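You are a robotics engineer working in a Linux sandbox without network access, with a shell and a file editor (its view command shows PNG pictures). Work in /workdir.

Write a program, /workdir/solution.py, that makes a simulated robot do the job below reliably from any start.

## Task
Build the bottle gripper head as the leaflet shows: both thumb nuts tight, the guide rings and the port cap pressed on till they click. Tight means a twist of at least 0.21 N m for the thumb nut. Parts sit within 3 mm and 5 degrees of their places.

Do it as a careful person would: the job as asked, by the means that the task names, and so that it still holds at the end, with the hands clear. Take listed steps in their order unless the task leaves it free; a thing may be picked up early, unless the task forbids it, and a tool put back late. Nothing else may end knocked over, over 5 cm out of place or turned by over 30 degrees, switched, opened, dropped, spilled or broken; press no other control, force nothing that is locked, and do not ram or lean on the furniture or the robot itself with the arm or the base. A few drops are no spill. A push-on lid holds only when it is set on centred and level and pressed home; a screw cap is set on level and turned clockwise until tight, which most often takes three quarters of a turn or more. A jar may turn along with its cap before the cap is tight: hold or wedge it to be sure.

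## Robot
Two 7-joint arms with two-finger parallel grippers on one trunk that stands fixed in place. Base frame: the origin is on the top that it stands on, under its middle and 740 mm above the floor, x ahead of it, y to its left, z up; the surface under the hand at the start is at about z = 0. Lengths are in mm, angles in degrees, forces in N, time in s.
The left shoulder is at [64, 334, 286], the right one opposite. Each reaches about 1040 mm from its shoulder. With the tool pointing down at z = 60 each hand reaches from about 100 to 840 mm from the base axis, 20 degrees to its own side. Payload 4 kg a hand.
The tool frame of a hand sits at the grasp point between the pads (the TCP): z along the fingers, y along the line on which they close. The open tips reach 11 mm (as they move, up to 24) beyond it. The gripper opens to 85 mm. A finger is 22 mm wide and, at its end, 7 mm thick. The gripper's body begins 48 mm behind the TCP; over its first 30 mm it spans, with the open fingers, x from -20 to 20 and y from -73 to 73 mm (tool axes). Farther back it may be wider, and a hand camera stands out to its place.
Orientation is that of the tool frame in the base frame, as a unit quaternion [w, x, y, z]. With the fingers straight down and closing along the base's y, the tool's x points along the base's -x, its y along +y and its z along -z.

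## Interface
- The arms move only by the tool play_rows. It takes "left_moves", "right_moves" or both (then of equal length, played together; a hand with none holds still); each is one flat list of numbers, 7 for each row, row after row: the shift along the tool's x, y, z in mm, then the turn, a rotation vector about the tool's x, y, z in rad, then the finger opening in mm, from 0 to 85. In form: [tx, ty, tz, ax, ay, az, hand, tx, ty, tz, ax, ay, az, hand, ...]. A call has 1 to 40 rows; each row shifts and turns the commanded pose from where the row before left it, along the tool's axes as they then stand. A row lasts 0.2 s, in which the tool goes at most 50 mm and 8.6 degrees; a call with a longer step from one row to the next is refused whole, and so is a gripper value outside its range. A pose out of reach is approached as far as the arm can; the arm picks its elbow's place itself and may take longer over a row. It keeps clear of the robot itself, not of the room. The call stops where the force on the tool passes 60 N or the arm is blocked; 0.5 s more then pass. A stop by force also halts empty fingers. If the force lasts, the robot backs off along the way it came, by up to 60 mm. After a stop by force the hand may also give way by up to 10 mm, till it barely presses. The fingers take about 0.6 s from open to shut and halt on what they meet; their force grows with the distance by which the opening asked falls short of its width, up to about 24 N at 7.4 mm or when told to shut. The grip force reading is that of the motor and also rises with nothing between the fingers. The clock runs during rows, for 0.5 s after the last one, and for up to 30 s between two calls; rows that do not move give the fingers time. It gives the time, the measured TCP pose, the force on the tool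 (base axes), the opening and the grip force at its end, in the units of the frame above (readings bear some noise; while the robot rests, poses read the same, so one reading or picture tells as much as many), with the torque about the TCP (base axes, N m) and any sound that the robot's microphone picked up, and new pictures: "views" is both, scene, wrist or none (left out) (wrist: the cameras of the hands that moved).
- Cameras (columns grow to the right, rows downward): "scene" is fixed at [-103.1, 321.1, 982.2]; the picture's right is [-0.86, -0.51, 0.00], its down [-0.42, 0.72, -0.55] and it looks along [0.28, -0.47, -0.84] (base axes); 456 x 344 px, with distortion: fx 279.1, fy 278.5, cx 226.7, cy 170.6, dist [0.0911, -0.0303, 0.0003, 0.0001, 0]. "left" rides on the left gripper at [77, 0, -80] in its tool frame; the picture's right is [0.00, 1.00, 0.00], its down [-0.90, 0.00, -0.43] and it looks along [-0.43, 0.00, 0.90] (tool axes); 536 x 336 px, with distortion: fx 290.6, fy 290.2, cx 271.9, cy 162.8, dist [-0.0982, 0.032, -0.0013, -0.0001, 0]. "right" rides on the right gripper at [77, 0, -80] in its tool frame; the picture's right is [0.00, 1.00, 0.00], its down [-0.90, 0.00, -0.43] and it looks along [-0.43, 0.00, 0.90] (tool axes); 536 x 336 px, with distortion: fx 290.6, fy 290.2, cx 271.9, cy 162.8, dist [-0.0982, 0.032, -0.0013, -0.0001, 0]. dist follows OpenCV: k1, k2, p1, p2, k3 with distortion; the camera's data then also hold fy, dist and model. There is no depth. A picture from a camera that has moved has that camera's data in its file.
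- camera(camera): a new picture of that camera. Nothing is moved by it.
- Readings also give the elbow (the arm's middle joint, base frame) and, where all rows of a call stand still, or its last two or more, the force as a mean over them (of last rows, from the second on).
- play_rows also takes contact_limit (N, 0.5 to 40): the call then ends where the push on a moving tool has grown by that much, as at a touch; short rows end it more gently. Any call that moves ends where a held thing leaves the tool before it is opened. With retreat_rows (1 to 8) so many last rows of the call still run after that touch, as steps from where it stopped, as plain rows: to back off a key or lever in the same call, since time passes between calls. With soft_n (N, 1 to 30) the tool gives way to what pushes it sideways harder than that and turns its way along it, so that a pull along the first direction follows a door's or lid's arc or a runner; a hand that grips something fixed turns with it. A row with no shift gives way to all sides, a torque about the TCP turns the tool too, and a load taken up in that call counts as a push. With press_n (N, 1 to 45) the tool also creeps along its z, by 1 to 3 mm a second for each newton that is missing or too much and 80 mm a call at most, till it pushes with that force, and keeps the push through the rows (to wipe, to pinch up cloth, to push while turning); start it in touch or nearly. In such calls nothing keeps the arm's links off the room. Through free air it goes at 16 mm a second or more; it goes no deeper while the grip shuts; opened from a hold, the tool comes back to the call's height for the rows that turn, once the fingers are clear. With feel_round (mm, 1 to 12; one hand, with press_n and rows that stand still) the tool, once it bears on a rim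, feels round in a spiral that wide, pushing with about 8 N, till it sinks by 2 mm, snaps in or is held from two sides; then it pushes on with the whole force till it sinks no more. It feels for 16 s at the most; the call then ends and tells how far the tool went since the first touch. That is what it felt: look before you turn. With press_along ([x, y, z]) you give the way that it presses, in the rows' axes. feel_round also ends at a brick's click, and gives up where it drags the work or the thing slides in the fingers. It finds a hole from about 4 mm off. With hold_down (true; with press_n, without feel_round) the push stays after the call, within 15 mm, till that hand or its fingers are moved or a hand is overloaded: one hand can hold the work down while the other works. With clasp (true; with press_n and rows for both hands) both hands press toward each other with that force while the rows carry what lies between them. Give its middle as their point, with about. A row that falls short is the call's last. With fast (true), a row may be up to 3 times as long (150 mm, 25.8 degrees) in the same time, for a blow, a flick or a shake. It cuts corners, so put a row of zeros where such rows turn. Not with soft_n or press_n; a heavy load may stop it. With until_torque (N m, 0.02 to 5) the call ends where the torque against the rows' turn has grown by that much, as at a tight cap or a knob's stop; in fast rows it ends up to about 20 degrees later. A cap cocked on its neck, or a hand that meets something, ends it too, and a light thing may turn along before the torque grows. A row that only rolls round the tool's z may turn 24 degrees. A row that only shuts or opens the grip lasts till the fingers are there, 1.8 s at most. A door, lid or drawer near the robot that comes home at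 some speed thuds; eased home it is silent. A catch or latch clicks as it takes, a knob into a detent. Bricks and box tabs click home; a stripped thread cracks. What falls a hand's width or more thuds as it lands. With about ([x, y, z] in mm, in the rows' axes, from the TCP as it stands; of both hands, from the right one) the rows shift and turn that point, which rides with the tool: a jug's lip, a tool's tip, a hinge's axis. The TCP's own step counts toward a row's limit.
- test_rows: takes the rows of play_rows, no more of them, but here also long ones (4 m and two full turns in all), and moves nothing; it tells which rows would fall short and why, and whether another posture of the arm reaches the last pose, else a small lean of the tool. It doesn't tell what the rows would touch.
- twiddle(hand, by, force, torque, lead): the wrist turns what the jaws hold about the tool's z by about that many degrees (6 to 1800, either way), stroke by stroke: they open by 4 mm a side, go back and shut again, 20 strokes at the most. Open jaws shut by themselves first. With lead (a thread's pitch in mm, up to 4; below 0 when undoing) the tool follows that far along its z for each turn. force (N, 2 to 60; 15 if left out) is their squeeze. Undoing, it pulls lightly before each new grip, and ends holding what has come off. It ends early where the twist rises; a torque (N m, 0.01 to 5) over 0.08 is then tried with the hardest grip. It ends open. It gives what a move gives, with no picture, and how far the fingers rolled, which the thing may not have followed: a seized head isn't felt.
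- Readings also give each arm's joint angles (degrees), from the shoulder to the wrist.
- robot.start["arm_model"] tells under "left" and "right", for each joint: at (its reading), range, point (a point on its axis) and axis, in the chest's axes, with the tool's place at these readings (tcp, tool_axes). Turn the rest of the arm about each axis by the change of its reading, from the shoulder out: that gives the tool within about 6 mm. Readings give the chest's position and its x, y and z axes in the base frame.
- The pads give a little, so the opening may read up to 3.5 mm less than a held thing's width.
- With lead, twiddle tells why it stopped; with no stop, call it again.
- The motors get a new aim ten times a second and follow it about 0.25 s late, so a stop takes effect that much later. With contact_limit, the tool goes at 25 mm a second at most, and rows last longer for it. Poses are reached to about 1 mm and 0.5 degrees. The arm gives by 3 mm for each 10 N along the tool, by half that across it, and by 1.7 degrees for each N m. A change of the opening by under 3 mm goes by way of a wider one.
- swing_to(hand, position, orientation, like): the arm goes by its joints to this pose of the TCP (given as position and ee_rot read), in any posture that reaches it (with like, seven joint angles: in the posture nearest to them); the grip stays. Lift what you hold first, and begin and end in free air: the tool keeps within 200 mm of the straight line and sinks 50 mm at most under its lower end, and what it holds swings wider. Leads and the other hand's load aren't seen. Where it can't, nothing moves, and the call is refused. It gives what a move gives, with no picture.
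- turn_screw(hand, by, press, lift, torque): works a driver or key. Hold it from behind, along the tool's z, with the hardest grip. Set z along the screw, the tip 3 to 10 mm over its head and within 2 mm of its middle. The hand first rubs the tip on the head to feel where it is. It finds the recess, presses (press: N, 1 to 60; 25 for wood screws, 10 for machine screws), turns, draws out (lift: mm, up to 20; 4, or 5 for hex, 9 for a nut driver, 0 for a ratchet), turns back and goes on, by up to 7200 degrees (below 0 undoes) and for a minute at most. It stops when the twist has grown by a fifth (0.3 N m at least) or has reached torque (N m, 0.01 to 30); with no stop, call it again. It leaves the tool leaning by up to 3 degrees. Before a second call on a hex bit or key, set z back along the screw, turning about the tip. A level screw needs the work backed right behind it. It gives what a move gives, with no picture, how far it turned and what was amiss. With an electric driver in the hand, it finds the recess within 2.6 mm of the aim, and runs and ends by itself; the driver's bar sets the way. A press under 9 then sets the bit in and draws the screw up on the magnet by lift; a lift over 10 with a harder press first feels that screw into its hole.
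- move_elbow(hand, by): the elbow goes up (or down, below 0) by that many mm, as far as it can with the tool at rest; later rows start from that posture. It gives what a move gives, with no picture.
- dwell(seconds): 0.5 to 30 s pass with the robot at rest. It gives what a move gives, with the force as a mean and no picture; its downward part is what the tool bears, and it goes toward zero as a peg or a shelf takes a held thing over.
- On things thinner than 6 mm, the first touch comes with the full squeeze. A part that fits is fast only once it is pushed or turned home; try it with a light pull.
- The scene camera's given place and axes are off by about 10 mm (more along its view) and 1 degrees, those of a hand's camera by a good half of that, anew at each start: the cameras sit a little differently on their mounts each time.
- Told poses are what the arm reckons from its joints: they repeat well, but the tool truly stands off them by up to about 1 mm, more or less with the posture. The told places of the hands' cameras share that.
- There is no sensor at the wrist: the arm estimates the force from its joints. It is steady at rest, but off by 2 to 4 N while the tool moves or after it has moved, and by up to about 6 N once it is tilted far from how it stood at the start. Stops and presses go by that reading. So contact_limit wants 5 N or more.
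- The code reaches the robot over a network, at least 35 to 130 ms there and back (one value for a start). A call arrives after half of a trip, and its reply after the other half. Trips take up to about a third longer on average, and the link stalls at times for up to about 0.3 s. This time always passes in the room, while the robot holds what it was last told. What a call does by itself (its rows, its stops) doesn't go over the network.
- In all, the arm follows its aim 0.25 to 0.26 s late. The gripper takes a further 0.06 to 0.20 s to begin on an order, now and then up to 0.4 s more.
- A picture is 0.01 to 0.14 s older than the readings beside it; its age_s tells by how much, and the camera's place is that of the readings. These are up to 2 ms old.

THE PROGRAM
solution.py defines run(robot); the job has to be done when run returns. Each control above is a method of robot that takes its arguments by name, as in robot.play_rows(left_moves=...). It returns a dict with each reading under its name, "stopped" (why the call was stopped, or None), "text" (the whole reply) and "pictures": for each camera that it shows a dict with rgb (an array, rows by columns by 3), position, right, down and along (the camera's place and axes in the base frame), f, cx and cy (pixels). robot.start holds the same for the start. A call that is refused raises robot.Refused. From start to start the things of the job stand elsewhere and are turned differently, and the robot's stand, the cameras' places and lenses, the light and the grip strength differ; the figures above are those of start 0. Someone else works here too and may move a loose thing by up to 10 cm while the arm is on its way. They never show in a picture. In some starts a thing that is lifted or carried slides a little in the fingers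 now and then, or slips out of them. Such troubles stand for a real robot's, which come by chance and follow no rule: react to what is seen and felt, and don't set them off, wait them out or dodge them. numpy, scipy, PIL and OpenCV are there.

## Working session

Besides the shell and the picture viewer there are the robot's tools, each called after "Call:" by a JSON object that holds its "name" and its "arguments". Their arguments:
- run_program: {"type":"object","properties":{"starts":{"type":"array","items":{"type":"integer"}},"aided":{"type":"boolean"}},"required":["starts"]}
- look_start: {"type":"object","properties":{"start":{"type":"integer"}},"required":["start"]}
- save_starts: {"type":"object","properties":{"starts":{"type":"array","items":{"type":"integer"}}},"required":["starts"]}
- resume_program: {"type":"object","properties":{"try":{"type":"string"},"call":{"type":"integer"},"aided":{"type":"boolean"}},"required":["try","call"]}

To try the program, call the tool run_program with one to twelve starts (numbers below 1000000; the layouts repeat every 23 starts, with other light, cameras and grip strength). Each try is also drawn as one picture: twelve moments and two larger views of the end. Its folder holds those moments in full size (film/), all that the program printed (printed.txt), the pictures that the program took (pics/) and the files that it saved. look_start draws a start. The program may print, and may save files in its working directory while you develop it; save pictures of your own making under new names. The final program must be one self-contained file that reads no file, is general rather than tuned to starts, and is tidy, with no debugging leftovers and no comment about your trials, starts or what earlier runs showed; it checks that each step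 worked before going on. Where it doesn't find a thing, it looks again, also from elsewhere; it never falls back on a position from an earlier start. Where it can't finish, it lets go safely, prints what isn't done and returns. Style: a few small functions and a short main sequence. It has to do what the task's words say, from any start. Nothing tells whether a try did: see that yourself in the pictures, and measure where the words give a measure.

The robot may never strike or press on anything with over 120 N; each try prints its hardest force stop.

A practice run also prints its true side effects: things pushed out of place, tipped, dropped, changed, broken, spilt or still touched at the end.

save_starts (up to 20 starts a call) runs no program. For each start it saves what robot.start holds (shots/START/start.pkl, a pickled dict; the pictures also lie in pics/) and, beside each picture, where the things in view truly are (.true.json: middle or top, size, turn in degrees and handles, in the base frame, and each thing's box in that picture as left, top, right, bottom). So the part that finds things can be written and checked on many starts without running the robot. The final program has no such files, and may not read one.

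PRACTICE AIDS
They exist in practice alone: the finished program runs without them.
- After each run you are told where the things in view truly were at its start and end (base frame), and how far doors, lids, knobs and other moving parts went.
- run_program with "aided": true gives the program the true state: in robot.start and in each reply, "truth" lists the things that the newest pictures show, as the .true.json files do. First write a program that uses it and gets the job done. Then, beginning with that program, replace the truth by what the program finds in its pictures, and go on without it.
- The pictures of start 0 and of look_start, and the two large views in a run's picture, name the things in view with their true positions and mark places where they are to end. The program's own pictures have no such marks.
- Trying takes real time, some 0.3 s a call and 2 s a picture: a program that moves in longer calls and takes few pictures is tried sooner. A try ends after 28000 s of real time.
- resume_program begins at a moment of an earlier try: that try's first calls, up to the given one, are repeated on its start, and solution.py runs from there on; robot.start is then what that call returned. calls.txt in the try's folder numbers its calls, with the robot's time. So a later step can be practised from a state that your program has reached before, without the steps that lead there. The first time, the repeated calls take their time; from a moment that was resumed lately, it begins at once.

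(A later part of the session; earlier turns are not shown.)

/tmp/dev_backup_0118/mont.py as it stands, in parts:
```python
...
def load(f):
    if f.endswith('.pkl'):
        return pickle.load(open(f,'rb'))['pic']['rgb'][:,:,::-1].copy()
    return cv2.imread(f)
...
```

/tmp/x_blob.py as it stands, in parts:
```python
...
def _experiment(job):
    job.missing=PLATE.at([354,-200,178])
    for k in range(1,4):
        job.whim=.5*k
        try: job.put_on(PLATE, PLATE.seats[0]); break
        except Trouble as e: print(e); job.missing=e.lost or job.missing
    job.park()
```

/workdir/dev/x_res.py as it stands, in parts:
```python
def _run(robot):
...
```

```bash
cd /workdir; sed -n 291,600p dev/p7_job.py
```

```text
    def plan(self, parts, goal, rise):
        """The next move toward having one of these parts at `goal`: (part, arm, grip, spot). With a spot, the part
        is to be set down there: for another grip, or because it is in the way. Without a goal, it is only moved aside."""
        best = (np.inf,)
        for plain, relay, good_enough in ((True, False, 3 - 2 * self.whim), (False, False, 5), (False, True, np.inf)):
            options = [option for part in parts for option in self.options(part, goal, rise, plain, relay)]
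            best = min([best, *options], key=lambda option: option[0])
            if best[0] < good_enough:
                return best[1:]
        in_the_way = [other for other in self.scene.loose
                      if goal and other not in parts and other.distance(np.array([part.middle() for part in parts])).min() < 60]
        if in_the_way:
            return self.plan(in_the_way, None, 0)
        raise Trouble(f'a {parts[0].kind.name} cannot be gripped where it is', parts[0])

    def confirm(self, arm, part):
        """Looks at a part from close by and returns it as it is seen there."""
        scene, kind, view = self.scene, part.kind, self.look(arm)
        scene.forget(part)
        scene.note([view], 3, None if part.way_up() > 0 else kind, middle=part.p[:2], half=(150, 150))
        if any(abs(other.way_up()) != abs(part.way_up()) for other in scene.alike(part)):
            raise Trouble(f'a {kind.name} is not the way up that it seemed')
        scene.forget(part)
        if kind is PLATE:
            seen, share = best_fit([fit_plate(part, [view], [1.5, 1.5, doubt, 2 * doubt, doubt / 2, 0.5]) for doubt in (0.5, 2)])
        else:
            seen, share = fit_round(part, [view], 1.5)
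            share = max(share, likeness(seen, view) + 0.2)
        if share < 0.42:
            raise Trouble(f'a {kind.name} is no longer where it was seen', part)
        scene.loose.append(seen)
        return seen

    def pick(self, part, arm, grip):
        kind, width = part.kind, grip_width(grip)
        _, hand, way_in, way_out = self.best_pose(arm, grip, part, HOVER, part, True)
        self.travel(arm, hand.p + way_in + HOVER * UP, hand.R, width + MARGIN)
        seen = self.confirm(arm, part)
        hand = hand.within(part).out_of(seen)
        if np.isinf(self.scene.risk(arm, hand.p[None] + UP, hand.R[None], width + MARGIN, without=seen)):
            raise Trouble(f'there is no room to grip a {kind.name}')
        self.scene.loose.remove(seen)
        limit = 8 + 4 * min(self.whim, 2)
        arm.line(hand.p + (way_in if way_in.any() else HOVER / 2 * UP), hand.R, contact_limit=limit + 2)
        if arm.line(hand.p - BRUSH * (kind is PLATE) * UP, hand.R, contact_limit=limit) < 2.5:
            arm.set_fingers(max(width - 12, 0))
        else:
            self.blocked.append(hand)
        if abs(arm.width - width) < 3:
            arm.held = seen.within(arm.hand)
            arm.held.p[1] = grip.p[1]
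        else:
            arm.set_fingers(width + MARGIN)
        slide = way_out if arm.held else way_in
        if slide.any():
            arm.line(hand.p + slide, hand.R, contact_limit=15)
        arm.line(hand.p + slide + HOVER * UP, hand.R, step=25)
        if not arm.held:
            raise Trouble(f'the fingers did not get a {kind.name}', seen)

    def check_grip(self, arm, view):
        """Measures how the held part sits, in case it has slid."""
        part = arm.held.out_of(arm.hand)
        seen, share = fit(part, [view], [2, 2, 2, 2, 2, 0.5 * (part.kind is PLATE)])
        if share > 0.5 and np.abs(seen.world(part.kind.skin) - part.world(part.kind.skin)).max() > 3:
            arm.held = seen.within(arm.hand)

    def set_down(self, arm, spots):
        """Sets the held part down on the safest of these spots."""
        level = Thing(None, UP, facing(0))
        grip = arm.held if grip_width(arm.held) == BRIDGE else levelled(arm.held.out_of(level))[-1].within(level)
        ways = [(*self.best_pose(arm, grip, above(spot), HOVER, spot)[:2], spot) for spot in spots]
        cost, hand, spot = min(ways, key=lambda way: way[0], default=(np.inf, None, None))
        if np.isinf(cost):
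            raise Trouble(f'there is no room to set a {grip.kind.name} down')
        self.travel(arm, hand.p + HOVER * UP, hand.R)
        arm.line(hand.p + 8 * UP, hand.R, contact_limit=10)
        arm.line(hand.p + spot.p - above(spot).p - UP, hand.R, step=4, contact_limit=6)
        if arm.hand.p[2] > hand.p[2] + 7 + 4 * self.whim:
            arm.line(hand.p + HOVER * UP, hand.R, step=25)
            self.scene.uneven.append(spot)
            raise Trouble(f'something is in the way of setting a {grip.kind.name} down')
        self.let_go(arm)
        self.scene.loose.append(spot)

    def empty_hand(self):
        arm = self.busy
        if arm.held:
            part = arm.held.out_of(arm.hand)
            self.set_down(arm, posed(self.free_spots(part, part), -arm.held.way_up()))

    def let_go(self, arm):
        arm.set_fingers(arm.width + MARGIN)
        arm.line(arm.hand.p + HOVER * UP, step=25)

    def seat(self, kind, seat):
        return kind.at(self.scene.head.world(seat + kind.short * UP), self.scene.head.R)

    def measure_head(self, view):
        head, share = fit(self.scene.head, [view], [1, 1, 0, 0, 0, 0.2])
        if share > 0.3:
            self.scene.head = head

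    def insert(self, arm, seat):
        kind = arm.held.kind
        gap = kind.entry - seat[2] - kind.short
        cost, hand, *_ = self.best_pose(arm, arm.held, self.seat(kind, seat), gap + 55)
        p, R = hand.p, hand.R
        if not np.isfinite(cost):
            raise Trouble(f'a {kind.name} cannot be fitted as it is held')
        looks = p + (gap + 55) * UP + np.outer([90, -90, 0] if kind is PLATE else [0], R[:, 1])
        risks = self.scene.risk(arm, looks, np.array([R] * len(looks)), arm.width, arm.held)
        self.travel(arm, looks[np.argmin(risks + 5 * (np.arange(len(looks)) == 2))], R)
        view = arm.picture()
        self.check_grip(arm, view)
        self.measure_head(view.without([arm.held.out_of(arm.hand)]))
        places, axes = hand_poses(arm.held, self.seat(kind, seat), np.arange(0, 360, 180 if kind is PLATE else 1))
        p, R = (poses[angle_between(R, axes).argmin()] for poses in (places, axes))
        for height in (30, 4, 4):
            arm.line(p + (gap + height) * UP, R)
        down, home, arm.clicked = (-UP @ R).tolist(), p[2] + np.clip(gap / 2, 2.5, 4), False
        arm.line(p - 12 * UP, R, step=4, contact_limit=8)
        if arm.hand.p[2] > home and not arm.clicked:
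            arm.play(rest=3, press_n=10, press_along=down, feel_round=3)
            arm.line(arm.hand.p - (arm.hand.p[2] - p[2] + 12) * UP, step=4, contact_limit=8)
        if kind.clicks and not arm.clicked:
            arm.play(rest=8, press_n=25, press_along=down)
        if not (arm.clicked if kind.clicks else arm.hand.p[2] <= home):
            arm.line(p + (gap + 55) * UP, R, step=20)
            if kind.clicks and any(lost.kind is kind for lost in self.hunches):
                arm.held = arm.held.flipped()  # it may have landed upside down, which looks much the same
            raise Trouble(f'a {kind.name} did not go on')
        self.let_go(arm)

    def shows(self, kind, seat):
        """Whether a part shows over its seat, from where the hand is or else from other sides."""
        head = self.scene.head
        for side in range(3):
            view = self.look_at(head.world(seat + kind.height * UP)) if side else self.look(self.busy)
            if presence(view, head, kind, seat) > 0.8:
                return True
        return False

    def rub_down(self, kind, top):
        """Feels with the finger tips for a point on a part's top, and rubs the part down if it is high there. Returns
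        how much too high it is then."""
        opening, rise = 16 if kind is PLATE else kind.width - 18, kind.entry + kind.height + 25 - top[2]
        heading, pitch = np.mgrid[0:360:10, -21:22:7].reshape(2, -1)
        R = facing(heading, pitch)
        p = top - tip_reach(opening) * R[:, :, 2] + np.outer(11 * np.abs(np.sin(np.radians(pitch))), UP)
        costs = np.array([best_way(self.scene, arm, p, R, rise, SLIDES[:1], opening)[0] + (arm is not self.busy)
                          + angle_between(arm.hand.R, R) / 900 for arm in self.arms]) + (pitch / 10) ** 2
        if np.isinf(costs.min()):
            raise Trouble(f'there is no room to press a {kind.name} down')
        side, i = np.unravel_index(costs.argmin(), costs.shape)
        arm, p, R = self.arms[side], p[i], R[i]
        self.travel(arm, p + rise * UP, R, opening)
        arm.line(p - 8 * UP, R, step=4, contact_limit=6)
        if arm.hand.p[2] - p[2] > 3 or kind.clicks and arm.hand.p[2] - p[2] > -3:
            beats = np.linspace(0, 2 * np.pi, 40)
            wiggle = (0 if kind.clicks else 2.5) * np.c_[np.sin(4 * beats), np.sin(5 * beats), 0 * beats]
            arm.play(arm.hand.p + wiggle, [R] * 40, press_n=25 if kind.clicks else 8, press_along=(-UP @ R).tolist())
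        high = arm.hand.p[2] - p[2]
        arm.line(p + rise * UP, R, step=25)
        return high

    def press_home(self, kind, seat):
        """Whether a part is felt at its seat. The plate is felt at both ends, and after a mishap first between two
        bells, since it may hang on their rims."""
        if kind is PLATE and self.whim and self.rub_down(kind, self.scene.head.world([41, 0, kind.entry - 11])) > 3:
            return False
        tops = self.scene.head.world([seat + [x, y, kind.height] for x, y in (STUDS if kind is PLATE else [(0, 0)])])
        highs = [self.rub_down(kind, top) for top in tops]
        if max(highs) > 3:
            raise Trouble(f'a {kind.name} sits too high')
        return min(highs) > -3

    def strokes(self, nut):
        """The arm and the tool poses for the longest safe stroke about a nut's axis."""
        spins, options = np.arange(0, -570, -8), []
        for arm, (cost, grip) in itertools.product(self.arms, grips(nut, True)):
            p, R = hand_poses(grip, nut, spins)
            risks = np.max([self.scene.risk(arm, p + z * UP, R, NUT.width + 12) for z in (1, HOVER)], 0)
            options += [(risks[i:i + rows].max() / 2 + cost + 50 / rows + 0.2 * (arm is not self.busy), arm, grip, spins[i:i + rows])
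                        for rows in (26, 18, 12, 7) for i in range(45)]
        cost, *stroke = min(options, key=lambda option: option[0])
        if not np.isfinite(cost):
            raise Trouble('there is no room to turn a thumb nut')
        return stroke

    def tighten(self, seat):
        """Screws a nut down in strokes with the hardest grip. It is tight when it holds so hard that its corners force
        the turning jaws apart, which takes about 0.3 N m."""
        nut = self.seat(NUT, seat)
        arm, grip, spins = self.strokes(nut)
        p, R = hand_poses(grip, nut, spins)
        self.travel(arm, p[0] + HOVER * UP, R[0], NUT.width + 12)
        p, R = hand_poses(grip, fit_round(nut, [arm.picture()], 1)[0], spins)
        holds, travel = 0, THREAD_PITCH * (spins[0] - spins) / 360
        for sunk in np.arange(0, 2 * THREAD_LENGTH, travel[-1]):
            places, widths = p - np.minimum(sunk + travel, THREAD_LENGTH)[:, None] * UP, []
            if arm.line(places[0], R[0], contact_limit=8) > 3:
                break
            arm.set_fingers(0)
            stops = range(len(R) - 4 * (sunk + travel[-1] > THREAD_LENGTH - 0.5), len(R) + 1)
            for first, last in zip([1, *stops], stops):
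                arm.play(places[first:last], R[first:last], start=(places[first - 1], R[first - 1]))
                widths.append(arm.width)
            holds = holds + 1 if np.max(widths - np.minimum.accumulate(widths)) > 0.35 else 0
            arm.set_fingers(NUT.width + 12)
            if holds == 2:
                break
            arm.play(places[::-1], R[::-1], rest=1)
        arm.line(arm.hand.p + HOVER * UP, step=25)
        if holds < 2:
            raise Trouble('a thumb nut does not get tight')

    def move(self, part, arm, grip, spot):
        self.pick(part, arm, grip)
        if spot:
            self.set_down(arm, [spot])

    def fetch(self, kind, seat):
        """Takes a part in hand as its seat needs it, by way of the table if the grip has to be changed."""
        if self.missing:
            lost, self.missing = self.missing, None
            self.hunches.append(lost)
            self.search(lost.kind, 2 * [lost.p], looks=2)
        for _ in range(6):
            if not self.scene.stock(kind):
                self.find(kind)
            self.move(*self.plan(self.scene.stock(kind), self.seat(kind, seat), kind.entry - seat[2] - kind.short + 55))
            if self.busy.held:
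                return
        raise Trouble(f'no grip on a {kind.name} suits its place')

    def put_on(self, kind, seat):
        """Puts a part on the manifold and checks it there. After a mishap it may be there already."""
        self.empty_hand()
        if self.whim and self.shows(kind, seat) and self.press_home(kind, seat):
            self.missing = None
            return
        self.fetch(kind, seat)
        self.insert(self.busy, seat)
        if not (self.press_home if kind is PLATE else self.shows)(kind, seat):
            raise Trouble(f'a {kind.name} is not where it was put', self.seat(kind, seat))

    def persist(self, attempts, step, *arguments):
        """Tries a step until it works, with choices that are more and more left to chance."""
        for attempt in range(attempts):
            self.whim = 0.5 * attempt
            try:
                return step(*arguments)
            except Trouble as trouble:
                print(f'Trouble: {trouble}.')
                self.missing = trouble.lost or self.missing
        raise DeadEnd('the step was tried in vain')

    def mount(self, kind, seat):
        self.persist(10, self.put_on, kind, seat)
        if kind is NUT:
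            self.persist(3, self.tighten, seat)
            seat = seat - THREAD_LENGTH * UP
        self.scene.head.shape = self.scene.head.shape.plus(kind.shape, seat)

    def lower(self):
        """Lets go of a part for which no spot was found, on whatever is under it."""
        arm = self.busy
        if arm.held:
            arm.line(arm.hand.p * [1, 1, 0], contact_limit=6)
            self.let_go(arm)

    def finish(self):
        """Lets go of what is still held and takes the hand out of the way."""
        for step in (self.empty_hand, self.lower, self.park) if self.scene.head else ():
            with contextlib.suppress(Trouble):
                step()


def run(robot):
    job = Job(robot)
    steps = [(kind, seat) for kind in (RING, BELL, PLATE, NUT, LINER, GUIDE, CAP) for seat in kind.seats]
    try:
        job.survey()
        while steps:
            job.mount(*steps[0])
            del steps[0]
    except (Trouble, DeadEnd) as trouble:
        print(f'Stopped: {trouble}. Not done:', ', '.join(kind.name for kind, _ in steps))
    job.finish()
```

```bash
cd /workdir; cat dev/p4_detect.py; cat dev/mkres.py dev/x_res.py dev/build.sh; cat /tmp/t32.py
```

```text
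# ---------------------------------------------------------------- finding things

CELL = 4.0


def footprints(views, colour, heights, grid):
    """For each ground cell: the share of the views that show this colour at all these heights above it."""
    points = grid + np.multiply.outer(heights, UP)[:, None, None]
    seen = sum(view.read('open', points).all(0) for view in views)
    hits = sum(view.read(colour, points).all(0) for view in views)
    return (hits / (seen + 0.3)).astype(np.float32)


def propose(views, pattern, yaws, count, middle=(400, 0), half=(620, 920)):
    """The best places for a pattern of (colour, heights, points, weights), as (position, rotation)."""
    x, y = (np.arange(m - h, m + h, CELL) for m, h in zip(middle, half))
    grid = np.stack(np.meshgrid(x, y, [0.0], indexing='ij'), -1)[:, :, 0]
    layers = [(footprints(views, colour, heights, grid), points, weights) for colour, heights, points, weights in pattern]
    scores = np.zeros((len(yaws), len(x), len(y)), np.float32)
    for score, yaw in zip(scores, yaws):
        for layer, points, weights in layers:
            cells = np.round(np.array(points)[:, :2] @ turn('z', yaw)[:2, :2].T / CELL).astype(int)
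            kernel = np.zeros(2 * np.abs(cells).max(0) + 1, np.float32)
            np.add.at(kernel, tuple((cells + np.abs(cells).max(0)).T), weights)
            score += cv2.filter2D(layer, -1, kernel, borderType=cv2.BORDER_CONSTANT)
    best = scores.max(0)
    peaks = np.argwhere((best >= grown(best, 4)) & (best > 0.12))
    peaks = sorted(map(tuple, peaks), key=lambda cell: -best[cell])[:count]
    return [(grid[i, j], turn('z', yaws[scores[:, i, j].argmax()])) for i, j in peaks]


def best_fit(fits):
    return max(fits, key=lambda result: result[1], default=(None, 0.0))


def find_manifold(views):
    feet = [(x + dx, y) for x in (-125, 125) for dx in (-8, 8) for y in (-48, -40, 40, 48)]
    pattern = [('amber', [50, 62], NIPPLES, 0.25), ('amber', [42], [PORT], 0.25),
               ('blue', [4], feet, 0.04), ('blue', [45], [(x, 0) for x in range(-160, 161, 20)], -0.06)]
    return best_fit([fit(Thing(MANIFOLD, p, R @ turn('z', half_turn)), views, [3, 3, 0, 0, 0, 1.5])
                     for p, R in propose(views, pattern, np.arange(0, 360, 3), 4) for half_turn in (0, 180)])


def find_plate(views, z):
    solid = [(x, y) for x in (-160, -130, -115, -50, -33, 33, 50, 115, 130, 160) for y in (-20, 0, 20)]
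    empty = NIPPLES + [(-178, 0), (178, 0)] + [(x, y) for x in (-125, -41, 41, 125) for y in (-42, 42)]
    pattern = [('blue', [z + 3], solid + empty, [1 / len(solid)] * len(solid) + [-0.6 / len(empty)] * len(empty))]
    rough = [fit(PLATE.at(p + z * UP, R @ turn('x', roll)), views, [3, 3, 3, 4, 2, 1.5])[0]
             for p, R in propose(views, pattern, np.arange(0, 180, 3), 2) for roll in (-15, 0, 15)]
    return best_fit([fit_plate(plate, views, [1.5, 1.5, 1.5, 3, 1, 0.5]) for plate in rough])


def find_tipped_plate(views, spot):
    """The plate in any pose near a spot: along the line of cells that are blue in all views, at every roll."""
    cells = spot + np.mgrid[-300:301:6, -300:301:6, 3:160:6].reshape(3, -1).T
    seen, blue = (sum(view.read(name, cells) for view in views) for name in ('open', 'blue'))
    cells = near = cells[(blue > 1) & (blue == seen)]
    for _ in range(4):
        if len(near) < 40:
            return None, 0.0
        middle, axis = np.median(near, 0), np.linalg.eigh(np.cov(near.T))[1][:, -1]
        near = cells[np.linalg.norm(np.cross(cells - middle, axis), axis=1) < 40]
    R = turn('ZY', *np.degrees([np.arctan2(axis[1], axis[0]), -np.arcsin(axis[2])]))
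    rough = sorted((fit(PLATE.at(middle + along * axis, R @ turn('x', roll)), views, [8, 5, 5, 7, 2, 2])
                    for along in range(-72, 73, 24) for roll in range(-80, 90, 20)), key=lambda result: -result[1])
    return best_fit([fit_plate(plate.at(plate.world([x, 0, 0]), plate.R), views, [3, 2, 2, 4, 1, 1])
                     for plate, _ in rough[:5] for x, _ in NIPPLES])


def fit_plate(plate, views, spread):
    """Fits the plate; where a corner comes out near the table, it lies on it."""
    plate, share = fit(plate, views, spread)
    lowest = plate.hulls()[0][:, 2].min()
    return plate.at(plate.p - lowest * (lowest < 5) * UP, plate.R), share


def fit_round(part, views, shift):
    """Fits a round part that stands or lies on something level."""
    return fit(part, views, [shift, shift, 0, 0, 0, 0] if part.way_up() else [0, shift, shift, 2.5 * shift, 0, 0])


def likeness(part, view):
    """How well a view shows a round part: by its colour, within and around, and by its edges. Below zero if the
    view shows the table there."""
    if not view.read('open', part.middle()):
        return 0.0
    hulls = part.hulls()
    covered = lit = view.silhouette(hulls)
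    if part.kind is GUIDE:  # it is white only where it faces up
        corners = np.vstack(hulls)
        lit = view.silhouette([corners[corners[:, 2] > 0.7 * corners[:, 2].max()]])
    inside = (grown(1 - lit, 1) == 0) & view.mask('open')
    band = (grown(covered, 5) > grown(covered, 1)) & view.mask('open')
    if inside.sum() < 20 or not band.any():
        return 0.0
    colour, table = view.mask(part.kind.colour), view.mask('table')
    if (table & ~colour)[inside].mean() > 0.8:
        return -0.5
    fill = min(colour[inside].mean() / 0.65, 1) - 0.7 * colour[band].mean() - max(0.3 - table[band].mean(), 0)
    return fill * fit_round(part, [view], 1)[1] if fill > 0.3 else 0.0


def find_parts(views, kind, count, fallen=False, **region):
    """Round parts of a kind that stand upright on the table, or else have fallen over, as (part, likeness)."""
    r, heights = kind.width / 2, np.array([0.9 if kind is GUIDE else 0.25, 0.9]) * kind.height
    radii, found = (0.7 * r, 0.85 * r, r + 7), []
    if fallen:
        core = min(r, kind.height / 2)
        heights, radii = [(1.5 if kind is GUIDE else 1) * r], (0.5 * core, 0.9 * core, np.hypot(r, kind.height / 2) + 4)
    points = np.vstack([circle(radius, heights[-1]) for radius in radii])
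    pattern = [(kind.colour, heights, points, np.repeat([1, 1, -1.8], 24) / 48)]
    for p, _ in propose(views, pattern, [0], count, **region):
        showing = [view for view in views if view.read(kind.colour, p + points[:48]).mean() > 0.3]
        guesses = [kind.at(p)]
        if fallen:
            guesses = [kind.lying(p + shift * kind.height * turn('z', yaw)[:, 0], yaw) for yaw in range(0, 360, 24)
                       for shift in (-0.3, 0, 0.3)] + [kind.at(p).flipped()] * (kind is NUT)
        for guess in guesses if showing else ():
            part, _ = fit_round(guess, showing, max(kind.radius / 3, 4))
            marks = np.sort([0] + [likeness(part, view) for view in views])
            found.append((part, marks[-1] + 0.3 * marks[-2] + marks[marks < 0].sum()))
    return found


def presence(view, head, kind, seat):
    """How well a view shows a part over its seat, at any height: the sum of the shares of its edges and of its colour."""
    marks, tilt = [0.0], 2 * (kind is PLATE)
    for z in np.arange(seat[2], kind.entry + 1, 12):
        at = np.array([*seat[:2], z])
        part, share = fit(Thing(kind.shape.amid(head.shape, at), head.world(at), head.R), [view], [0.7, 0.7, 4, 2 * tilt, tilt, 0])
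        free = part.shape.visible(kind.top, part.local(view.eye)) & view.read('open', part.world(kind.top))
        if free.mean() > 0.4:
            marks.append(share + view.read(kind.colour, part.world(kind.top[free])).mean())
    return max(marks)


def find_leaflet(views, points):
    """The leaflet's stand, from points on its printed face, which leans back by 30 degrees."""
    points = points[(points[:, 2] > 25) & (points[:, 2] < 275) & (np.hypot(*points[:, :2].T) < 1000)]
    most, face = 12, None
    for R in turn('z', np.arange(360)) if len(points) > most else ():
        along, back, z = (points @ R).T
        back = back - z * np.tan(np.radians(30))
        near = np.abs(back - back[:, None]) < 6
        on = near[near.sum(1).argmax()]
        if on.sum() > most:
            most, face = on.sum(), Thing(LEAFLET_FACE, R @ [np.median(along[on]), np.median(back[on]), 0], R)
    if face is None:
        return None
    face, _ = best_fit([fit(face.at(face.world([x, 0, 0]), face.R), views, [6, 3, 0, 0, 0, 1.5])
                        for x in range(-160, 161, 16)])
    return Thing(LEAFLET, face.p, face.R)
"""mkres.py RUN n 'code' : builds a resume experiment from saved view n"""
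import sys,pickle,base64,glob,subprocess
run,n,code=sys.argv[1:]
d=pickle.load(open(f'runs/{run}/v{int(n):03d}.pkl','rb')); cams={}
for f in sorted(glob.glob(f'runs/{run}/v*.pkl')):
    e=pickle.load(open(f,'rb')); cams[e['side']]=e['cam']
d={k:d[k] for k in ('head','loose','fixed','side')}; d['cams']=[cams['left'],cams['right']]
open('/tmp/x_blob.py','w').write('\n_BLOB=%r\ndef _experiment(job):\n    '%base64.b64encode(pickle.dumps(d))+code.replace('\\n','\n    ')+'\n')
subprocess.run(['dev/build.sh','dev/x_res.py','/tmp/x_blob.py'])

def _run(robot):
    import base64
    d = pickle.loads(base64.b64decode(_BLOB))
    K = {k.name: k for k in (*ROUND_KINDS, PLATE)}
    job = Job(robot); sc = job.scene
    sc.head = Thing(Shape(*d['head'][2:]), *d['head'][:2]); sc.loose = [K[n].at(p, R) for n, p, R in d['loose']]
    sc.fixed += [Thing(LEAFLET, *x) for x in d['fixed']]; sc.clutter[:] = 0
    for a, c in zip(job.arms, d['cams']): a.camera.shift, a.camera.twist, a.camera.tint = c
    job.busy = job.arms[d['side'] == 'right']; job.busy.opening = job.busy.width
    job.look(job.busy); job.whim = 0.5
    _experiment(job)
#!/bin/bash
# dev/build.sh [final] [extra files]
cd /workdir
if [ "$1" = final ]; then cat dev/p[0-9]_*.py > solution.py; else cat dev/p[0-9]_*.py dev/z_debug.py "$@" > solution.py; fi
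python3 -m py_compile solution.py && wc -l solution.py
import warnings; warnings.filterwarnings('ignore')
exec(open('dev/vlib.py').read()); exec(open('dev/fake.py').read())
for r,k,g,spot in [('041_start106',106,(3,4,5,6),(354,-200,0)),('039_start106',106,(50,51,52,53),(354,-200,0)),('035_start75',75,(39,40,41,42),(418,-160,0)),('033_start52',52,(45,46,47,48),(250,-130,0))]:
    job,v=job_at(r,g[-1]); sc=job.scene
    vs=[vload(f'runs/{r}/v{n:03d}.pkl').without(sc.fixed) for n in g]
    t=time.time(); res=find_tipped_plate(vs,np.array(spot,float)); sc.note_plate([res],.55); print(r,res[0].middle(),hpr(res[0].R),res[1],'%.0fs'%(time.time()-t))
    t=time.time()
    try:
        part,arm,grip,spot=job.plan(sc.stock(PLATE),job.seat(PLATE,PLATE.seats[0]),100)
        c,hand,wi,wo=job.best_pose(arm,grip,part,HOVER,part,True)
        print('   ',part.kind.name,arm.side,grip.p,hpr(grip.R),'spot',spot.p,hpr(spot.R),'cost',c,hand.p,arm.stance(hand.p,hand.R),wi,wo,arm.posture(hand.p[None],hand.R[None])[0][0].round(),'%.0fs'%(time.time()-t))
    except Trouble as e: print('   ',e)
```

```bash
cd /workdir; dev/build.sh final; cp solution.py dev/old/final_pre045.py; for r in 035_start75:036 033_start52:042 039_start106:049 039_start106:050; do grep -n "picture v${r#*:}" runs/${r%:*}/log.txt | cut -c1-200; done; python3 /tmp/t32.py; cat dev/z_debug.py
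```

```text
1423 solution.py
213: 296.7    picture v036 #146 shows
259: 355.1    picture v042 #174 shows
280: 343.6    picture v049 #185 shows
298: 376.4    picture v050 #196 search
041_start106 [ 276.16 -199.82  114.65] [90.06  0.15 55.14] 0.87202567 10s
    clamp plate left [41.    3.   36.08] [180.   0. -90.] spot [240. 120.  22.] [ 45.   0. -50.] cost 1.4142044523717427 [ 255.49 -158.76  144.14] [-87.86 488.61 144.14 177.92  -0.15 -34.86] [-14.29   0.04  20.51] [0. 0. 0.] [ 88.  38.   0.  95.  45.  54. -28.] 8s
039_start106 [ 361.49 -134.9    59.23] [151.9  -10.84  74.  ] 0.8020481 11s
    clamp plate left [ -0.   -41.25  12.8 ] [-90.   0. 180.] spot [480. 160.   0.] [135.   0.   0.] cost 7.353480784426891 [ 330.63 -107.75   69.64] [-23.23 462.67  69.64 118.39 -70.76  34.8 ] [12.46 20.59  6.77] [0. 0. 0.] [ 23.  66.   0. 100. -78.  77. 154.] 10s
035_start75 [ 421.49 -159.17   29.58] [-91.58   0.2  -90.22] 0.8803148 10s
    clamp plate right [ 0.   -3.   36.08] [-180.    0.   90.] spot [240.   0.  22.] [45.  0. 50.] cost 0.8010582768660758 [ 421.63 -159.3    65.66] [ 25.06 400.47  65.66 243.37  -0.2   -0.22] [ 0.09 -0.09 25.  ] [0. 0. 0.] [ 25.  33.   0. 114.  -1.  33.  64.] 9s
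033_start52 [ 201.4  -120.     24.97] [-167.03    0.07   52.25] 0.8111108 11s
    clamp plate right [ -0.   -41.25  12.8 ] [-90.   0. 180.] spot [360.  80.   0.] [0. 0. 0.] cost 0.43311280287008813 [ 239.85 -103.19   31.02] [ 75.02 481.99  31.02 207.86  52.25   0.12] [-4.46 19.26 15.31] [0. 0. 0.] [75. 58.  0. 99. 23. 73. 11.] 6s


# ================= DEV ONLY
import pickle, time, traceback, warnings
warnings.filterwarnings('ignore')
np.set_printoptions(precision=1, suppress=True, linewidth=220)
_LOG = open('log.txt', 'w'); _S = dict(t=0, n=0, pic=0, truth=None, job=None, tag='')
def _log(*a):
    print('%6.1f' % _S['t'], *a, file=_LOG, flush=True)
def _hpr(R):
    h, p, r = Rotation.from_matrix(R * [-1, 1, -1]).as_euler('ZYX', degrees=True); return np.array([h, -p, r])
def _show(x):
    if isinstance(x, Thing): return f'<{x.kind.name if x.kind else "thing"} {x.p} {Rotation.from_matrix(x.R).as_euler("ZYX", degrees=True)}>'
    if isinstance(x, Kind): return x.name
    if isinstance(x, Arm): return x.side
    if isinstance(x, View): return 'view'
    if isinstance(x, (tuple, list)): return '(' + ', '.join(map(_show, x[:8])) + ')'
    if isinstance(x, np.ndarray) and x.shape == (3, 3) and abs(x).max() < 1.01: return 'hpr' + str(_hpr(x))
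    if isinstance(x, np.ndarray) and x.size > 9: return 'arr'
    if isinstance(x, float): return '%.2f' % x
    return str(x)
class _Spy:
    def __init__(s, robot): s._r = robot; s.start = robot.start; s.Refused = robot.Refused
    def __getattr__(s, name):
        def call(**kw):
            try: d = getattr(s._r, name)(**kw)
            except Exception as e: _log('REFUSED', name, repr(e)[:300]); raise
            _S['n'] += 1; _S['t'] = d.get('t', _S['t']); _S['truth'] = d.get('truth') or _S['truth']; _S['last'] = d
            if name == 'camera': return d
            side = kw.get('hand') or ('left' if 'left_moves' in kw else 'right')
            w, x, y, z = d[side + '_ee_rot']; rows = kw.get(side + '_moves', [])
            extra = [l for l in d['text'].split('\n') if l.strip() and not l.startswith(('left_', 'right_', 'chest', 't:')) and 'joints allow' not in l and 'changed by as much' not in l]
            _log('   #%d' % _S['n'], side[0], name[:5], len(rows) // 7, {k: v for k, v in kw.items() if np.isscalar(v) and k != 'hand'} or '', np.array(d[side + '_position']),
                 _hpr(Rotation.from_quat([x, y, z, w]).as_matrix()), 'w', d[side + '_grip_width'], 'F', np.array(d[side + '_ft_force']), 'Tz', d[side + '_ft_torque'][2],
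                 'j %.0f %.0f %.0f' % tuple(d[side + '_joint angles'][:3]), 'f%.0f' % d[side + '_finger_force'], 'STOP' if d['stopped'] else '', ' | '.join(extra)[:330])
            return d
        return call
def _trace(cls, name):
    f = getattr(cls, name)
    def g(self, *a, **k):
        if name in ('mount', 'pick', 'insert', 'tighten', 'set_down', 'survey', 'search', 'find', 'shows', 'rub_down', 'unwind'): _log(name.upper(), _show(a)); _S['tag'] = name
        c = time.process_time()
        try: r = f(self, *a, **k)
        except (Trouble, DeadEnd) as e: _log('TROUBLE in', name, e); raise
        if name in ('plan', 'search', 'shows', 'rub_down'): _log('  ', name, '->', _show(r), 'cpu %.1f' % (time.process_time() - c))
        return r
    setattr(cls, name, g)
for _n in ('mount', 'pick', 'insert', 'tighten', 'set_down', 'survey', 'plan', 'confirm', 'find', 'search', 'shows', 'rub_down', 'unwind'):
    if hasattr(Job, _n): _trace(Job, _n)
_trace(Scene, 'route')
_fit = fit
def fit(thing, views, spread, masked=True):
    r = _fit(thing, views, spread, masked)
    import sys
    who = sys._getframe(1).f_code.co_name
    if who in ('fit_round', 'fit_plate'): who = sys._getframe(2).f_code.co_name
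    if who not in ('<listcomp>', 'likeness', 'find_parts', 'calibrate', 'find_manifold', 'find_plate', 'find_leaflet', 'presence'):
        _log('   fit in', who, _show(thing), 'moved', thing.local(r[0].p), Rotation.from_matrix(thing.R.T @ r[0].R).as_rotvec(degrees=True), 'share %.2f' % r[1])
    return r
_presence = presence
def presence(*a):
    r = _presence(*a); _log('   presence %.2f' % r); return r
_picture = Arm.picture
def _pic(self):
    v = _picture(self); d = _S['last']; c = self.camera; _S['pic'] += 1; sc = _S['job'].scene
    name = 'v%03d' % _S['pic']; _log('   picture', name, '#%d' % _S['n'], _S['tag'])
    pic = dict(d['pictures'][self.side]); pic['rgb'] = cv2.imencode('.png', pic['rgb'])[1]
    pickle.dump(dict(pic=pic, p=self.hand.p, R=self.hand.R, width=self.width, side=self.side, truth=d.get('truth'), cam=(c.shift, c.twist, c.tint), tag=_S['tag'],
                     held=self.held and (self.held.kind.name, self.held.p, self.held.R), head=sc.head and (sc.head.p, sc.head.R, sc.head.shape.lathes, sc.head.shape.boxes),
                     loose=[(t.kind.name, t.p, t.R) for t in sc.loose], fixed=[(t.p, t.R) for t in sc.fixed[1:]]), open(name + '.pkl', 'wb'))
    return v
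Arm.picture = _pic
_init = Job.__init__
def _new(self, robot): _init(self, robot); _S['job'] = self
Job.__init__ = _new
_run = run
def run(robot):
    t0 = time.time()
    try: _run(_Spy(robot))
    except Exception: _log(traceback.format_exc()); print(traceback.format_exc()[-600:])
    print('sim %.0f s, real %.0f s, cpu %.0f s, calls %d' % (_S['t'], time.time() - t0, time.process_time(), _S['n']))
```

```bash
cd /workdir; cat > dev/mkres2.py <<'E'
"""mkres2.py 'code' RUN:n:t:x,y,z ... : one resume build for several moments, chosen by the robot's time"""
import sys,pickle,base64,glob,subprocess
code=sys.argv[1]; blobs={}
for a in sys.argv[2:]:
    run,n,t,p=a.split(':')
    d=pickle.load(open(f'runs/{run}/v{int(n):03d}.pkl','rb')); cams={}
    for f in sorted(glob.glob(f'runs/{run}/v*.pkl')):
        e=pickle.load(open(f,'rb')); cams[e['side']]=e['cam']
    d={k:d[k] for k in ('head','loose','fixed','side')}; d['cams']=[cams['left'],cams['right']]
    blobs[float(t)]=(base64.b64encode(pickle.dumps(d)),eval(p))
open('/tmp/x_blob.py','w').write('\n_BLOBS=%r\n_run0=_run\ndef _run(robot):\n    global _BLOB,_P\n    _BLOB,_P=_BLOBS[min(_BLOBS,key=lambda t:abs(t-robot.start["t"]))]\n    _run0(robot)\ndef _experiment(job):\n    '%blobs+code.replace('\\n','\n    ')+'\n')
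subprocess.run(['dev/build.sh','dev/x_res.py','/tmp/x_blob.py'])
E
sed -n 200,216p runs/035_start75/log.txt | cut -c1-220; echo; sed -n 250,262p runs/033_start52/log.txt | cut -c1-220; echo; sed -n 272,300p runs/039_start106/log.txt | cut -c1-220
```

```text
 275.5    plan -> (<clamp plate [ 418.3 -158.4   10.3] [86.4  1.  14.7]>, right, <clamp plate [ 0.   0.  10.7] [180.   0. 180.]>, <clamp plate [360.  80.   0.] [45.  0.  0.]>) cpu 5.7
 275.5 PICK (<clamp plate [ 418.3 -158.4   10.3] [86.4  1.  14.7]>, right, <clamp plate [ 0.   0.  10.7] [180.   0. 180.]>)
 285.4    #138 r play_ 17  [ 419.1 -159.2   91.2] [-93.7   1.   -0.3] w 55.2 F [ 0.4 -1.2  1. ] Tz 0.07 j3 -36 f0  
 286.8    #139 r play_ 3  [ 419.3 -159.2   91. ] [-93.8   1.1  -0.2] w 68.0 F [-0.2 -0.9  0.5] Tz 0.04 j3 -36 f0  
 286.8    picture v035 #140 pick
 286.8    fit in confirm <clamp plate [ 418.3 -158.4   10.3] [86.4  1.  14.7]> moved [-1.4  1.   0.1] [ 0.3  0.1 -0.2] share 0.70
 289.1    #141 r play_ 1 {'contact_limit': 10.0} [ 417.4 -159.4   57.1] [-93.8   1.1  -0.2] w 68.0 F [ 0.4 -1.   1.4] Tz 0.04 j3 -32 f0  
 291.2    #142 r play_ 1 {'contact_limit': 8.0} [ 417.2 -159.7   19.7] [-93.8   1.1   0. ] w 68.0 F [ 0.5 -0.4  1. ] Tz -0.02 j3 -28 f0  
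 292.9    #143 r play_ 3  [ 420.1 -159.3   24.7] [-93.1   0.9   0.9] w 6.7 F [ 3.8 -1.2  1.9] Tz 0.45 j3 -28 f22 STOP stopped in row 3 (right hand): the held thing left the tool; the commanded pose is now the measured on
 295.5    #144 r play_ 3  [ 421.2 -159.4   24.6] [-92.1   0.9   0.9] w 68.0 F [ 0.4 -0.5  1.7] Tz 0.07 j3 -28 f0  
 296.7    #145 r play_ 3  [ 414.  -158.5   90.7] [-95.1   1.1  -0.2] w 68.0 F [ 1.4 -0.9  0.3] Tz -0.16 j3 -35 f0  
 296.7 TROUBLE in pick the fingers did not get a clamp plate
 296.7 SHOWS (clamp plate, [ 0.   0.  59.5])
 296.7    picture v036 #146 shows
 296.7    presence 0.00
 300.3    #147 r play_ 14  [ 308.1 -299.2  297.2] [179.8   4.9   0.2] w 68.0 F [ 0.1 -1.1  1.3] Tz -0.12 j3 -25 f0  
 301.9    #148 r play_ 3  [ 308.3 -299.1  297. ] [179.9   5.    0.2] w 84.8 F [ 0.2 -1.   0.6] Tz -0.1 j3 -25 f0  

 346.3    #169 r play_ 2 {'contact_limit': 10} [200.4 239.5  26.7] [-134.9   -0.2   -0.4] w 56.0 F [-1.1  0.9 -2. ] Tz -0.09 j3 -19 f34  
 347.7    #170 r play_ 6 {'contact_limit': 6} [199.9 240.4  20.2] [-135.    -0.2   -0.3] w 56.0 F [-1.6  0.1 -1.6] Tz -0.11 j3 -18 f34 STOP 
 348.9    #171 r play_ 3  [200.  239.   88.8] [-134.4   -0.1   -0.3] w 56.0 F [-1.5  0.5 -2.1] Tz 0.02 j3 -20 f34  
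 348.9 TROUBLE in set_down something is in the way of setting a clamp plate down
 348.9 SET_DOWN (right, (<clamp plate [520. 360.   0.] [0. 0. 0.]>, <clamp plate [ 200. -120.    0.] [0. 0. 0.]>))
 353.4    #172 r play_ 16  [ 198.7 -119.9   91.2] [-179.9   -0.1   -0.6] w 56.0 F [-2.2  1.5 -2.5] Tz 0.01 j3 -10 f34  
 355.1    #173 r play_ 2 {'contact_limit': 10} [ 199.3 -118.6   68.2] [-179.8    0.2   -0.5] w 0.0 F [-2.4  0.7 -0.1] Tz -0.02 j3 -8 f28 STOP stopped in row 1 (right hand): the held thing left the tool; the commanded pos
 355.1 TROUBLE in set_down a clamp plate slipped out of the fingers
 355.1 SHOWS (clamp plate, [ 0.   0.  59.5])
 355.1    picture v042 #174 shows
 355.1    presence 0.00
 358.3    #175 r play_ 10  [ 244.5 -300.3  299.5] [-180.   -10.4    0.1] w 0.0 F [-0.1  0.4  0.3] Tz -0.12 j3 6 f28  
 360.1    #176 r play_ 3  [ 244.5 -300.3  299.2] [-180.   -10.4    0.1] w 84.8 F [-1.   0.5  0.8] Tz -0.1 j3 6 f0  

 339.4 INSERT (right, [ 0.   0.  59.5])
 341.8    #182 r play_ 9  [ 354.4 -199.3  197.9] [-89.6  -0.1   0.6] w 58.1 F [ 0.2 -0.5 -3.5] Tz 0.0 j 4 11 -24 f22  
 341.8    picture v048 #183 insert
 341.8    fit in check_grip <clamp plate [ 354.6 -200.3  178.5] [90.1 -0.2 -0.1]> moved [ 0.3 -0.4 -0.8] [-0.4  0.2  0.1] share 0.75
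 341.8    fit in measure_head <thing [ 265. -200.    0.] [-90.1   0.    0. ]> moved [-0.7  0.   0. ] [ 0.   0.  -0.1] share 0.74
 343.6    #184 r play_ 3  [ 264.4 -197.6  173.3] [-89.6   0.2   0.5] w 46.0 F [ 0.2 -0.7 -0.7] Tz -0.01 j 7 4 -27 f0 STOP stopped in row 3 (right hand): the held thing left the tool; the commanded pose is now the measure
 343.6 TROUBLE in insert a clamp plate slipped out of the fingers
 343.6 SHOWS (clamp plate, [ 0.   0.  59.5])
 343.6    picture v049 #185 shows
 343.6    presence 1.21
 343.6    shows -> True cpu 0.3
 343.6 RUB_DOWN (clamp plate, [265.4 -52.3  65.5])
 345.7    #186 r play_ 3  [ 264.5 -197.6  173.2] [-89.6   0.2   0.5] w 16.0 F [ 0.  -0.8 -0.7] Tz -0.01 j 7 4 -27 f0  
 348.2    #187 r play_ 6  [265.9 -53.5 179. ] [-90.2  -0.2   0.2] w 16.0 F [ 1.5  0.3 -1.9] Tz 0.14 j 28 17 -32 f0  
 350.6    #188 r play_ 25 {'contact_limit': 6} [266.3 -52.9 153.2] [-90.2  -0.1   0.2] w 16.0 F [ 0.9 -1.   1.9] Tz 0.0 j 29 20 -31 f0 STOP 
 359.2    #189 r play_ 40 {'press_n': 8} [265.2 -53.5  83.3] [-89.7   0.2  -0.3] w 16.4 F [-0.4 -0.9  7.3] Tz 0.02 j 34 29 -25 f0  
 360.6    #190 r play_ 4  [264.7 -52.  175.6] [-90.   -0.2   0.2] w 16.0 F [ 0.9 -0.6 -2.3] Tz -0.07 j 28 18 -32 f0  
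 360.6    rub_down -> -7.23 cpu 0.2
 360.6 RUB_DOWN (clamp plate, [ 264.7 -346.3   65.5])
 364.9    #191 r play_ 18  [ 267.7 -347.7  181.6] [149.7   6.6   0.2] w 16.0 F [ 0.4 -0.2 -2.1] Tz -0.18 j -6 2 2 f0  
 370.5    #192 r play_ 25 {'contact_limit': 6} [ 267.2 -347.7   83.5] [149.9   7.1  -0.1] w 16.0 F [ 0.3  1.5 -2.5] Tz -0.04 j -8 18 2 f0  
 371.9    #193 r play_ 4  [ 267.  -347.9  180.2] [149.9   6.9  -0. ] w 16.0 F [ 0.2 -0.1 -0.3] Tz -0.11 j -6 2 3 f0  
 371.9    rub_down -> -8.18 cpu 0.2
 371.9 SEARCH (clamp plate, ([ 354.6 -200.4  178.5], [ 354.6 -200.4  178.5]))
 374.6    #194 r play_ 11  [ 430.9 -134.3  211.3] [-139.7   20.2   -0.4] w 16.0 F [ 0.9  0.1 -1. ] Tz -0.22 j 21 36 -15 f0  
 376.4    #195 r play_ 3  [ 431.  -135.   211.1] [-139.7   20.2   -0.4] w 85.0 F [ 0.1  0.1 -0.9] Tz -0.18 j 21 36 -15 f0  
 376.4    picture v050 #196 search
 379.7    #197 r play_ 13  [ 376.3 -237.8  230.8] [120.2   5.1   0. ] w 85.0 F [-0.7  0.8 -0.2] Tz -0.11 j 16 9 5 f0  
 379.7    picture v051 #198 search
```

```bash
cd /workdir; python3 dev/mkres2.py 'job.missing=PLATE.at(_P)\nfor k in range(1,6):\n    job.whim=.5*k\n    try: job.put_on(PLATE, PLATE.seats[0]); print("DONE"); break\n    except Trouble as e: print(e); job.missing=e.lost or job.missing\njob.park()' 035_start75:36:296.7:418,-158,10 033_start52:42:355.1:199,-120,60 039_start106:49:343.6:354,-200,178 039_start106:50:376.4:354,-200,178
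```

```text
1530 solution.py
```

Call:
{"name": "resume_program", "arguments": {"try": "035_start75", "call": 146, "aided": true}}

```text
start 75: the program ran to its end; ended at 488 s after 66 calls; force stops 0; side effects: none; picture: runs/045_start75/film.png
truly, at the start (base frame, mm): buffer ring middle [90.0, 171.0, 4.0], turned 27.0 degrees; gripper bell middle [270.0, -9.0, 35.0], turned 73.0 degrees; rubber liner middle [160.0, -427.0, 26.0], turned 118.0 degrees; buffer ring middle [374.0, 185.0, 4.0], turned 0.0 degrees; gripper bell middle [331.0, 100.0, 35.0], turned 112.0 degrees; rubber liner middle [274.0, -798.0, 26.0], turned 80.0 degrees; buffer ring middle [178.0, 21.0, 4.0], turned -85.0 degrees; gripper bell middle [221.0, 93.0, 35.0], turned -88.0 degrees; rubber liner middle [430.0, -623.0, 26.0], turned 41.0 degrees; clamp plate middle [418.0, -160.0, 16.0], turned -94.0 degrees; guide ring middle [193.0, -535.0, 10.0], turned -174.0 degrees; guide ring middle [40.0, -652.0, 10.0], turned 57.0 degrees; guide ring middle [234.0, -682.0, 10.0], turned 177.0 degrees; thumb nut middle [230.0, -600.0, 14.0], turned 133.0 degrees; thumb nut middle [400.0, -493.0, 14.0], turned -19.0 degrees; port cap middle [320.0, -335.0, 12.0], turned 124.0 degrees
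truly, at the end (base frame, mm): gripper bell middle [265.0, -218.0, 88.0], turned 88.0 degrees; rubber liner middle [160.0, -427.0, 26.0], turned 118.0 degrees; gripper bell middle [265.0, -300.0, 88.0], turned 111.0 degrees; rubber liner middle [274.0, -798.0, 26.0], turned 80.0 degrees; gripper bell middle [265.0, -383.0, 88.0], turned -128.0 degrees; rubber liner middle [430.0, -623.0, 26.0], turned 41.0 degrees; clamp plate middle [265.0, -301.0, 62.0], turned -90.0 degrees; guide ring middle [193.0, -535.0, 10.0], turned -174.0 degrees; guide ring middle [40.0, -652.0, 10.0], turned 57.0 degrees; guide ring middle [234.0, -682.0, 10.0], turned 177.0 degrees; thumb nut middle [230.0, -600.0, 14.0], turned 133.0 degrees; thumb nut middle [400.0, -493.0, 14.0], turned -19.0 degrees; port cap middle [320.0, -335.0, 12.0], turned 124.0 degrees
a clamp plate is no longer where it was seen
DONE
sim 488 s, real 255 s, cpu 55 s, calls 66
```

Call:
{"name": "resume_program", "arguments": {"try": "039_start106", "call": 185, "aided": true}}

```text
start 106: the program ran to its end; ended at 566 s after 61 calls; force stops 0; side effects: none; picture: runs/046_start106/film.png
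truly, at the start (base frame, mm): buffer ring middle [95.0, 57.0, 4.0], turned -152.0 degrees; gripper bell middle [259.0, 81.0, 35.0], turned -92.0 degrees; rubber liner middle [147.0, -238.0, 26.0], turned -149.0 degrees; buffer ring middle [320.0, -5.0, 4.0], turned -84.0 degrees; gripper bell middle [139.0, -20.0, 35.0], turned 21.0 degrees; rubber liner middle [216.0, -359.0, 26.0], turned 1.0 degrees; buffer ring middle [180.0, 135.0, 4.0], turned -148.0 degrees; gripper bell middle [59.0, 190.0, 35.0], turned 118.0 degrees; rubber liner middle [233.0, -643.0, 26.0], turned 102.0 degrees; clamp plate middle [426.0, -47.0, 15.0], turned -98.0 degrees; guide ring middle [135.0, -456.0, 10.0], turned -66.0 degrees; guide ring middle [262.0, -455.0, 10.0], turned -49.0 degrees; thumb nut middle [451.0, -438.0, 14.0], turned 98.0 degrees; thumb nut middle [435.0, -495.0, 14.0], turned -19.0 degrees; port cap middle [259.0, -525.0, 12.0], turned -172.0 degrees; leaflet middle [600.0, -248.0, 133.0], turned -92.0 degrees
truly, at the end (base frame, mm): gripper bell middle [265.0, -200.0, 88.0], turned -127.0 degrees; rubber liner middle [147.0, -238.0, 26.0], turned -149.0 degrees; gripper bell middle [265.0, -117.0, 88.0], turned 31.0 degrees; rubber liner middle [216.0, -359.0, 26.0], turned 1.0 degrees; gripper bell middle [265.0, -283.0, 88.0], turned 128.0 degrees; rubber liner middle [233.0, -643.0, 26.0], turned 102.0 degrees; clamp plate middle [281.0, 75.0, 11.0], turned 3.0 degrees; guide ring middle [135.0, -456.0, 10.0], turned -66.0 degrees; guide ring middle [262.0, -455.0, 10.0], turned -49.0 degrees; guide ring middle [151.0, -578.0, 10.0], turned 72.0 degrees; thumb nut middle [451.0, -438.0, 14.0], turned 98.0 degrees; thumb nut middle [435.0, -495.0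, 14.0], turned -19.0 degrees; port cap middle [259.0, -525.0, 12.0], turned -172.0 degrees
the right arm has no free way
the right arm has no free way
the right arm has no free way
the right arm has no free way
the right arm has no free way
sim 566 s, real 352 s, cpu 106 s, calls 61
```

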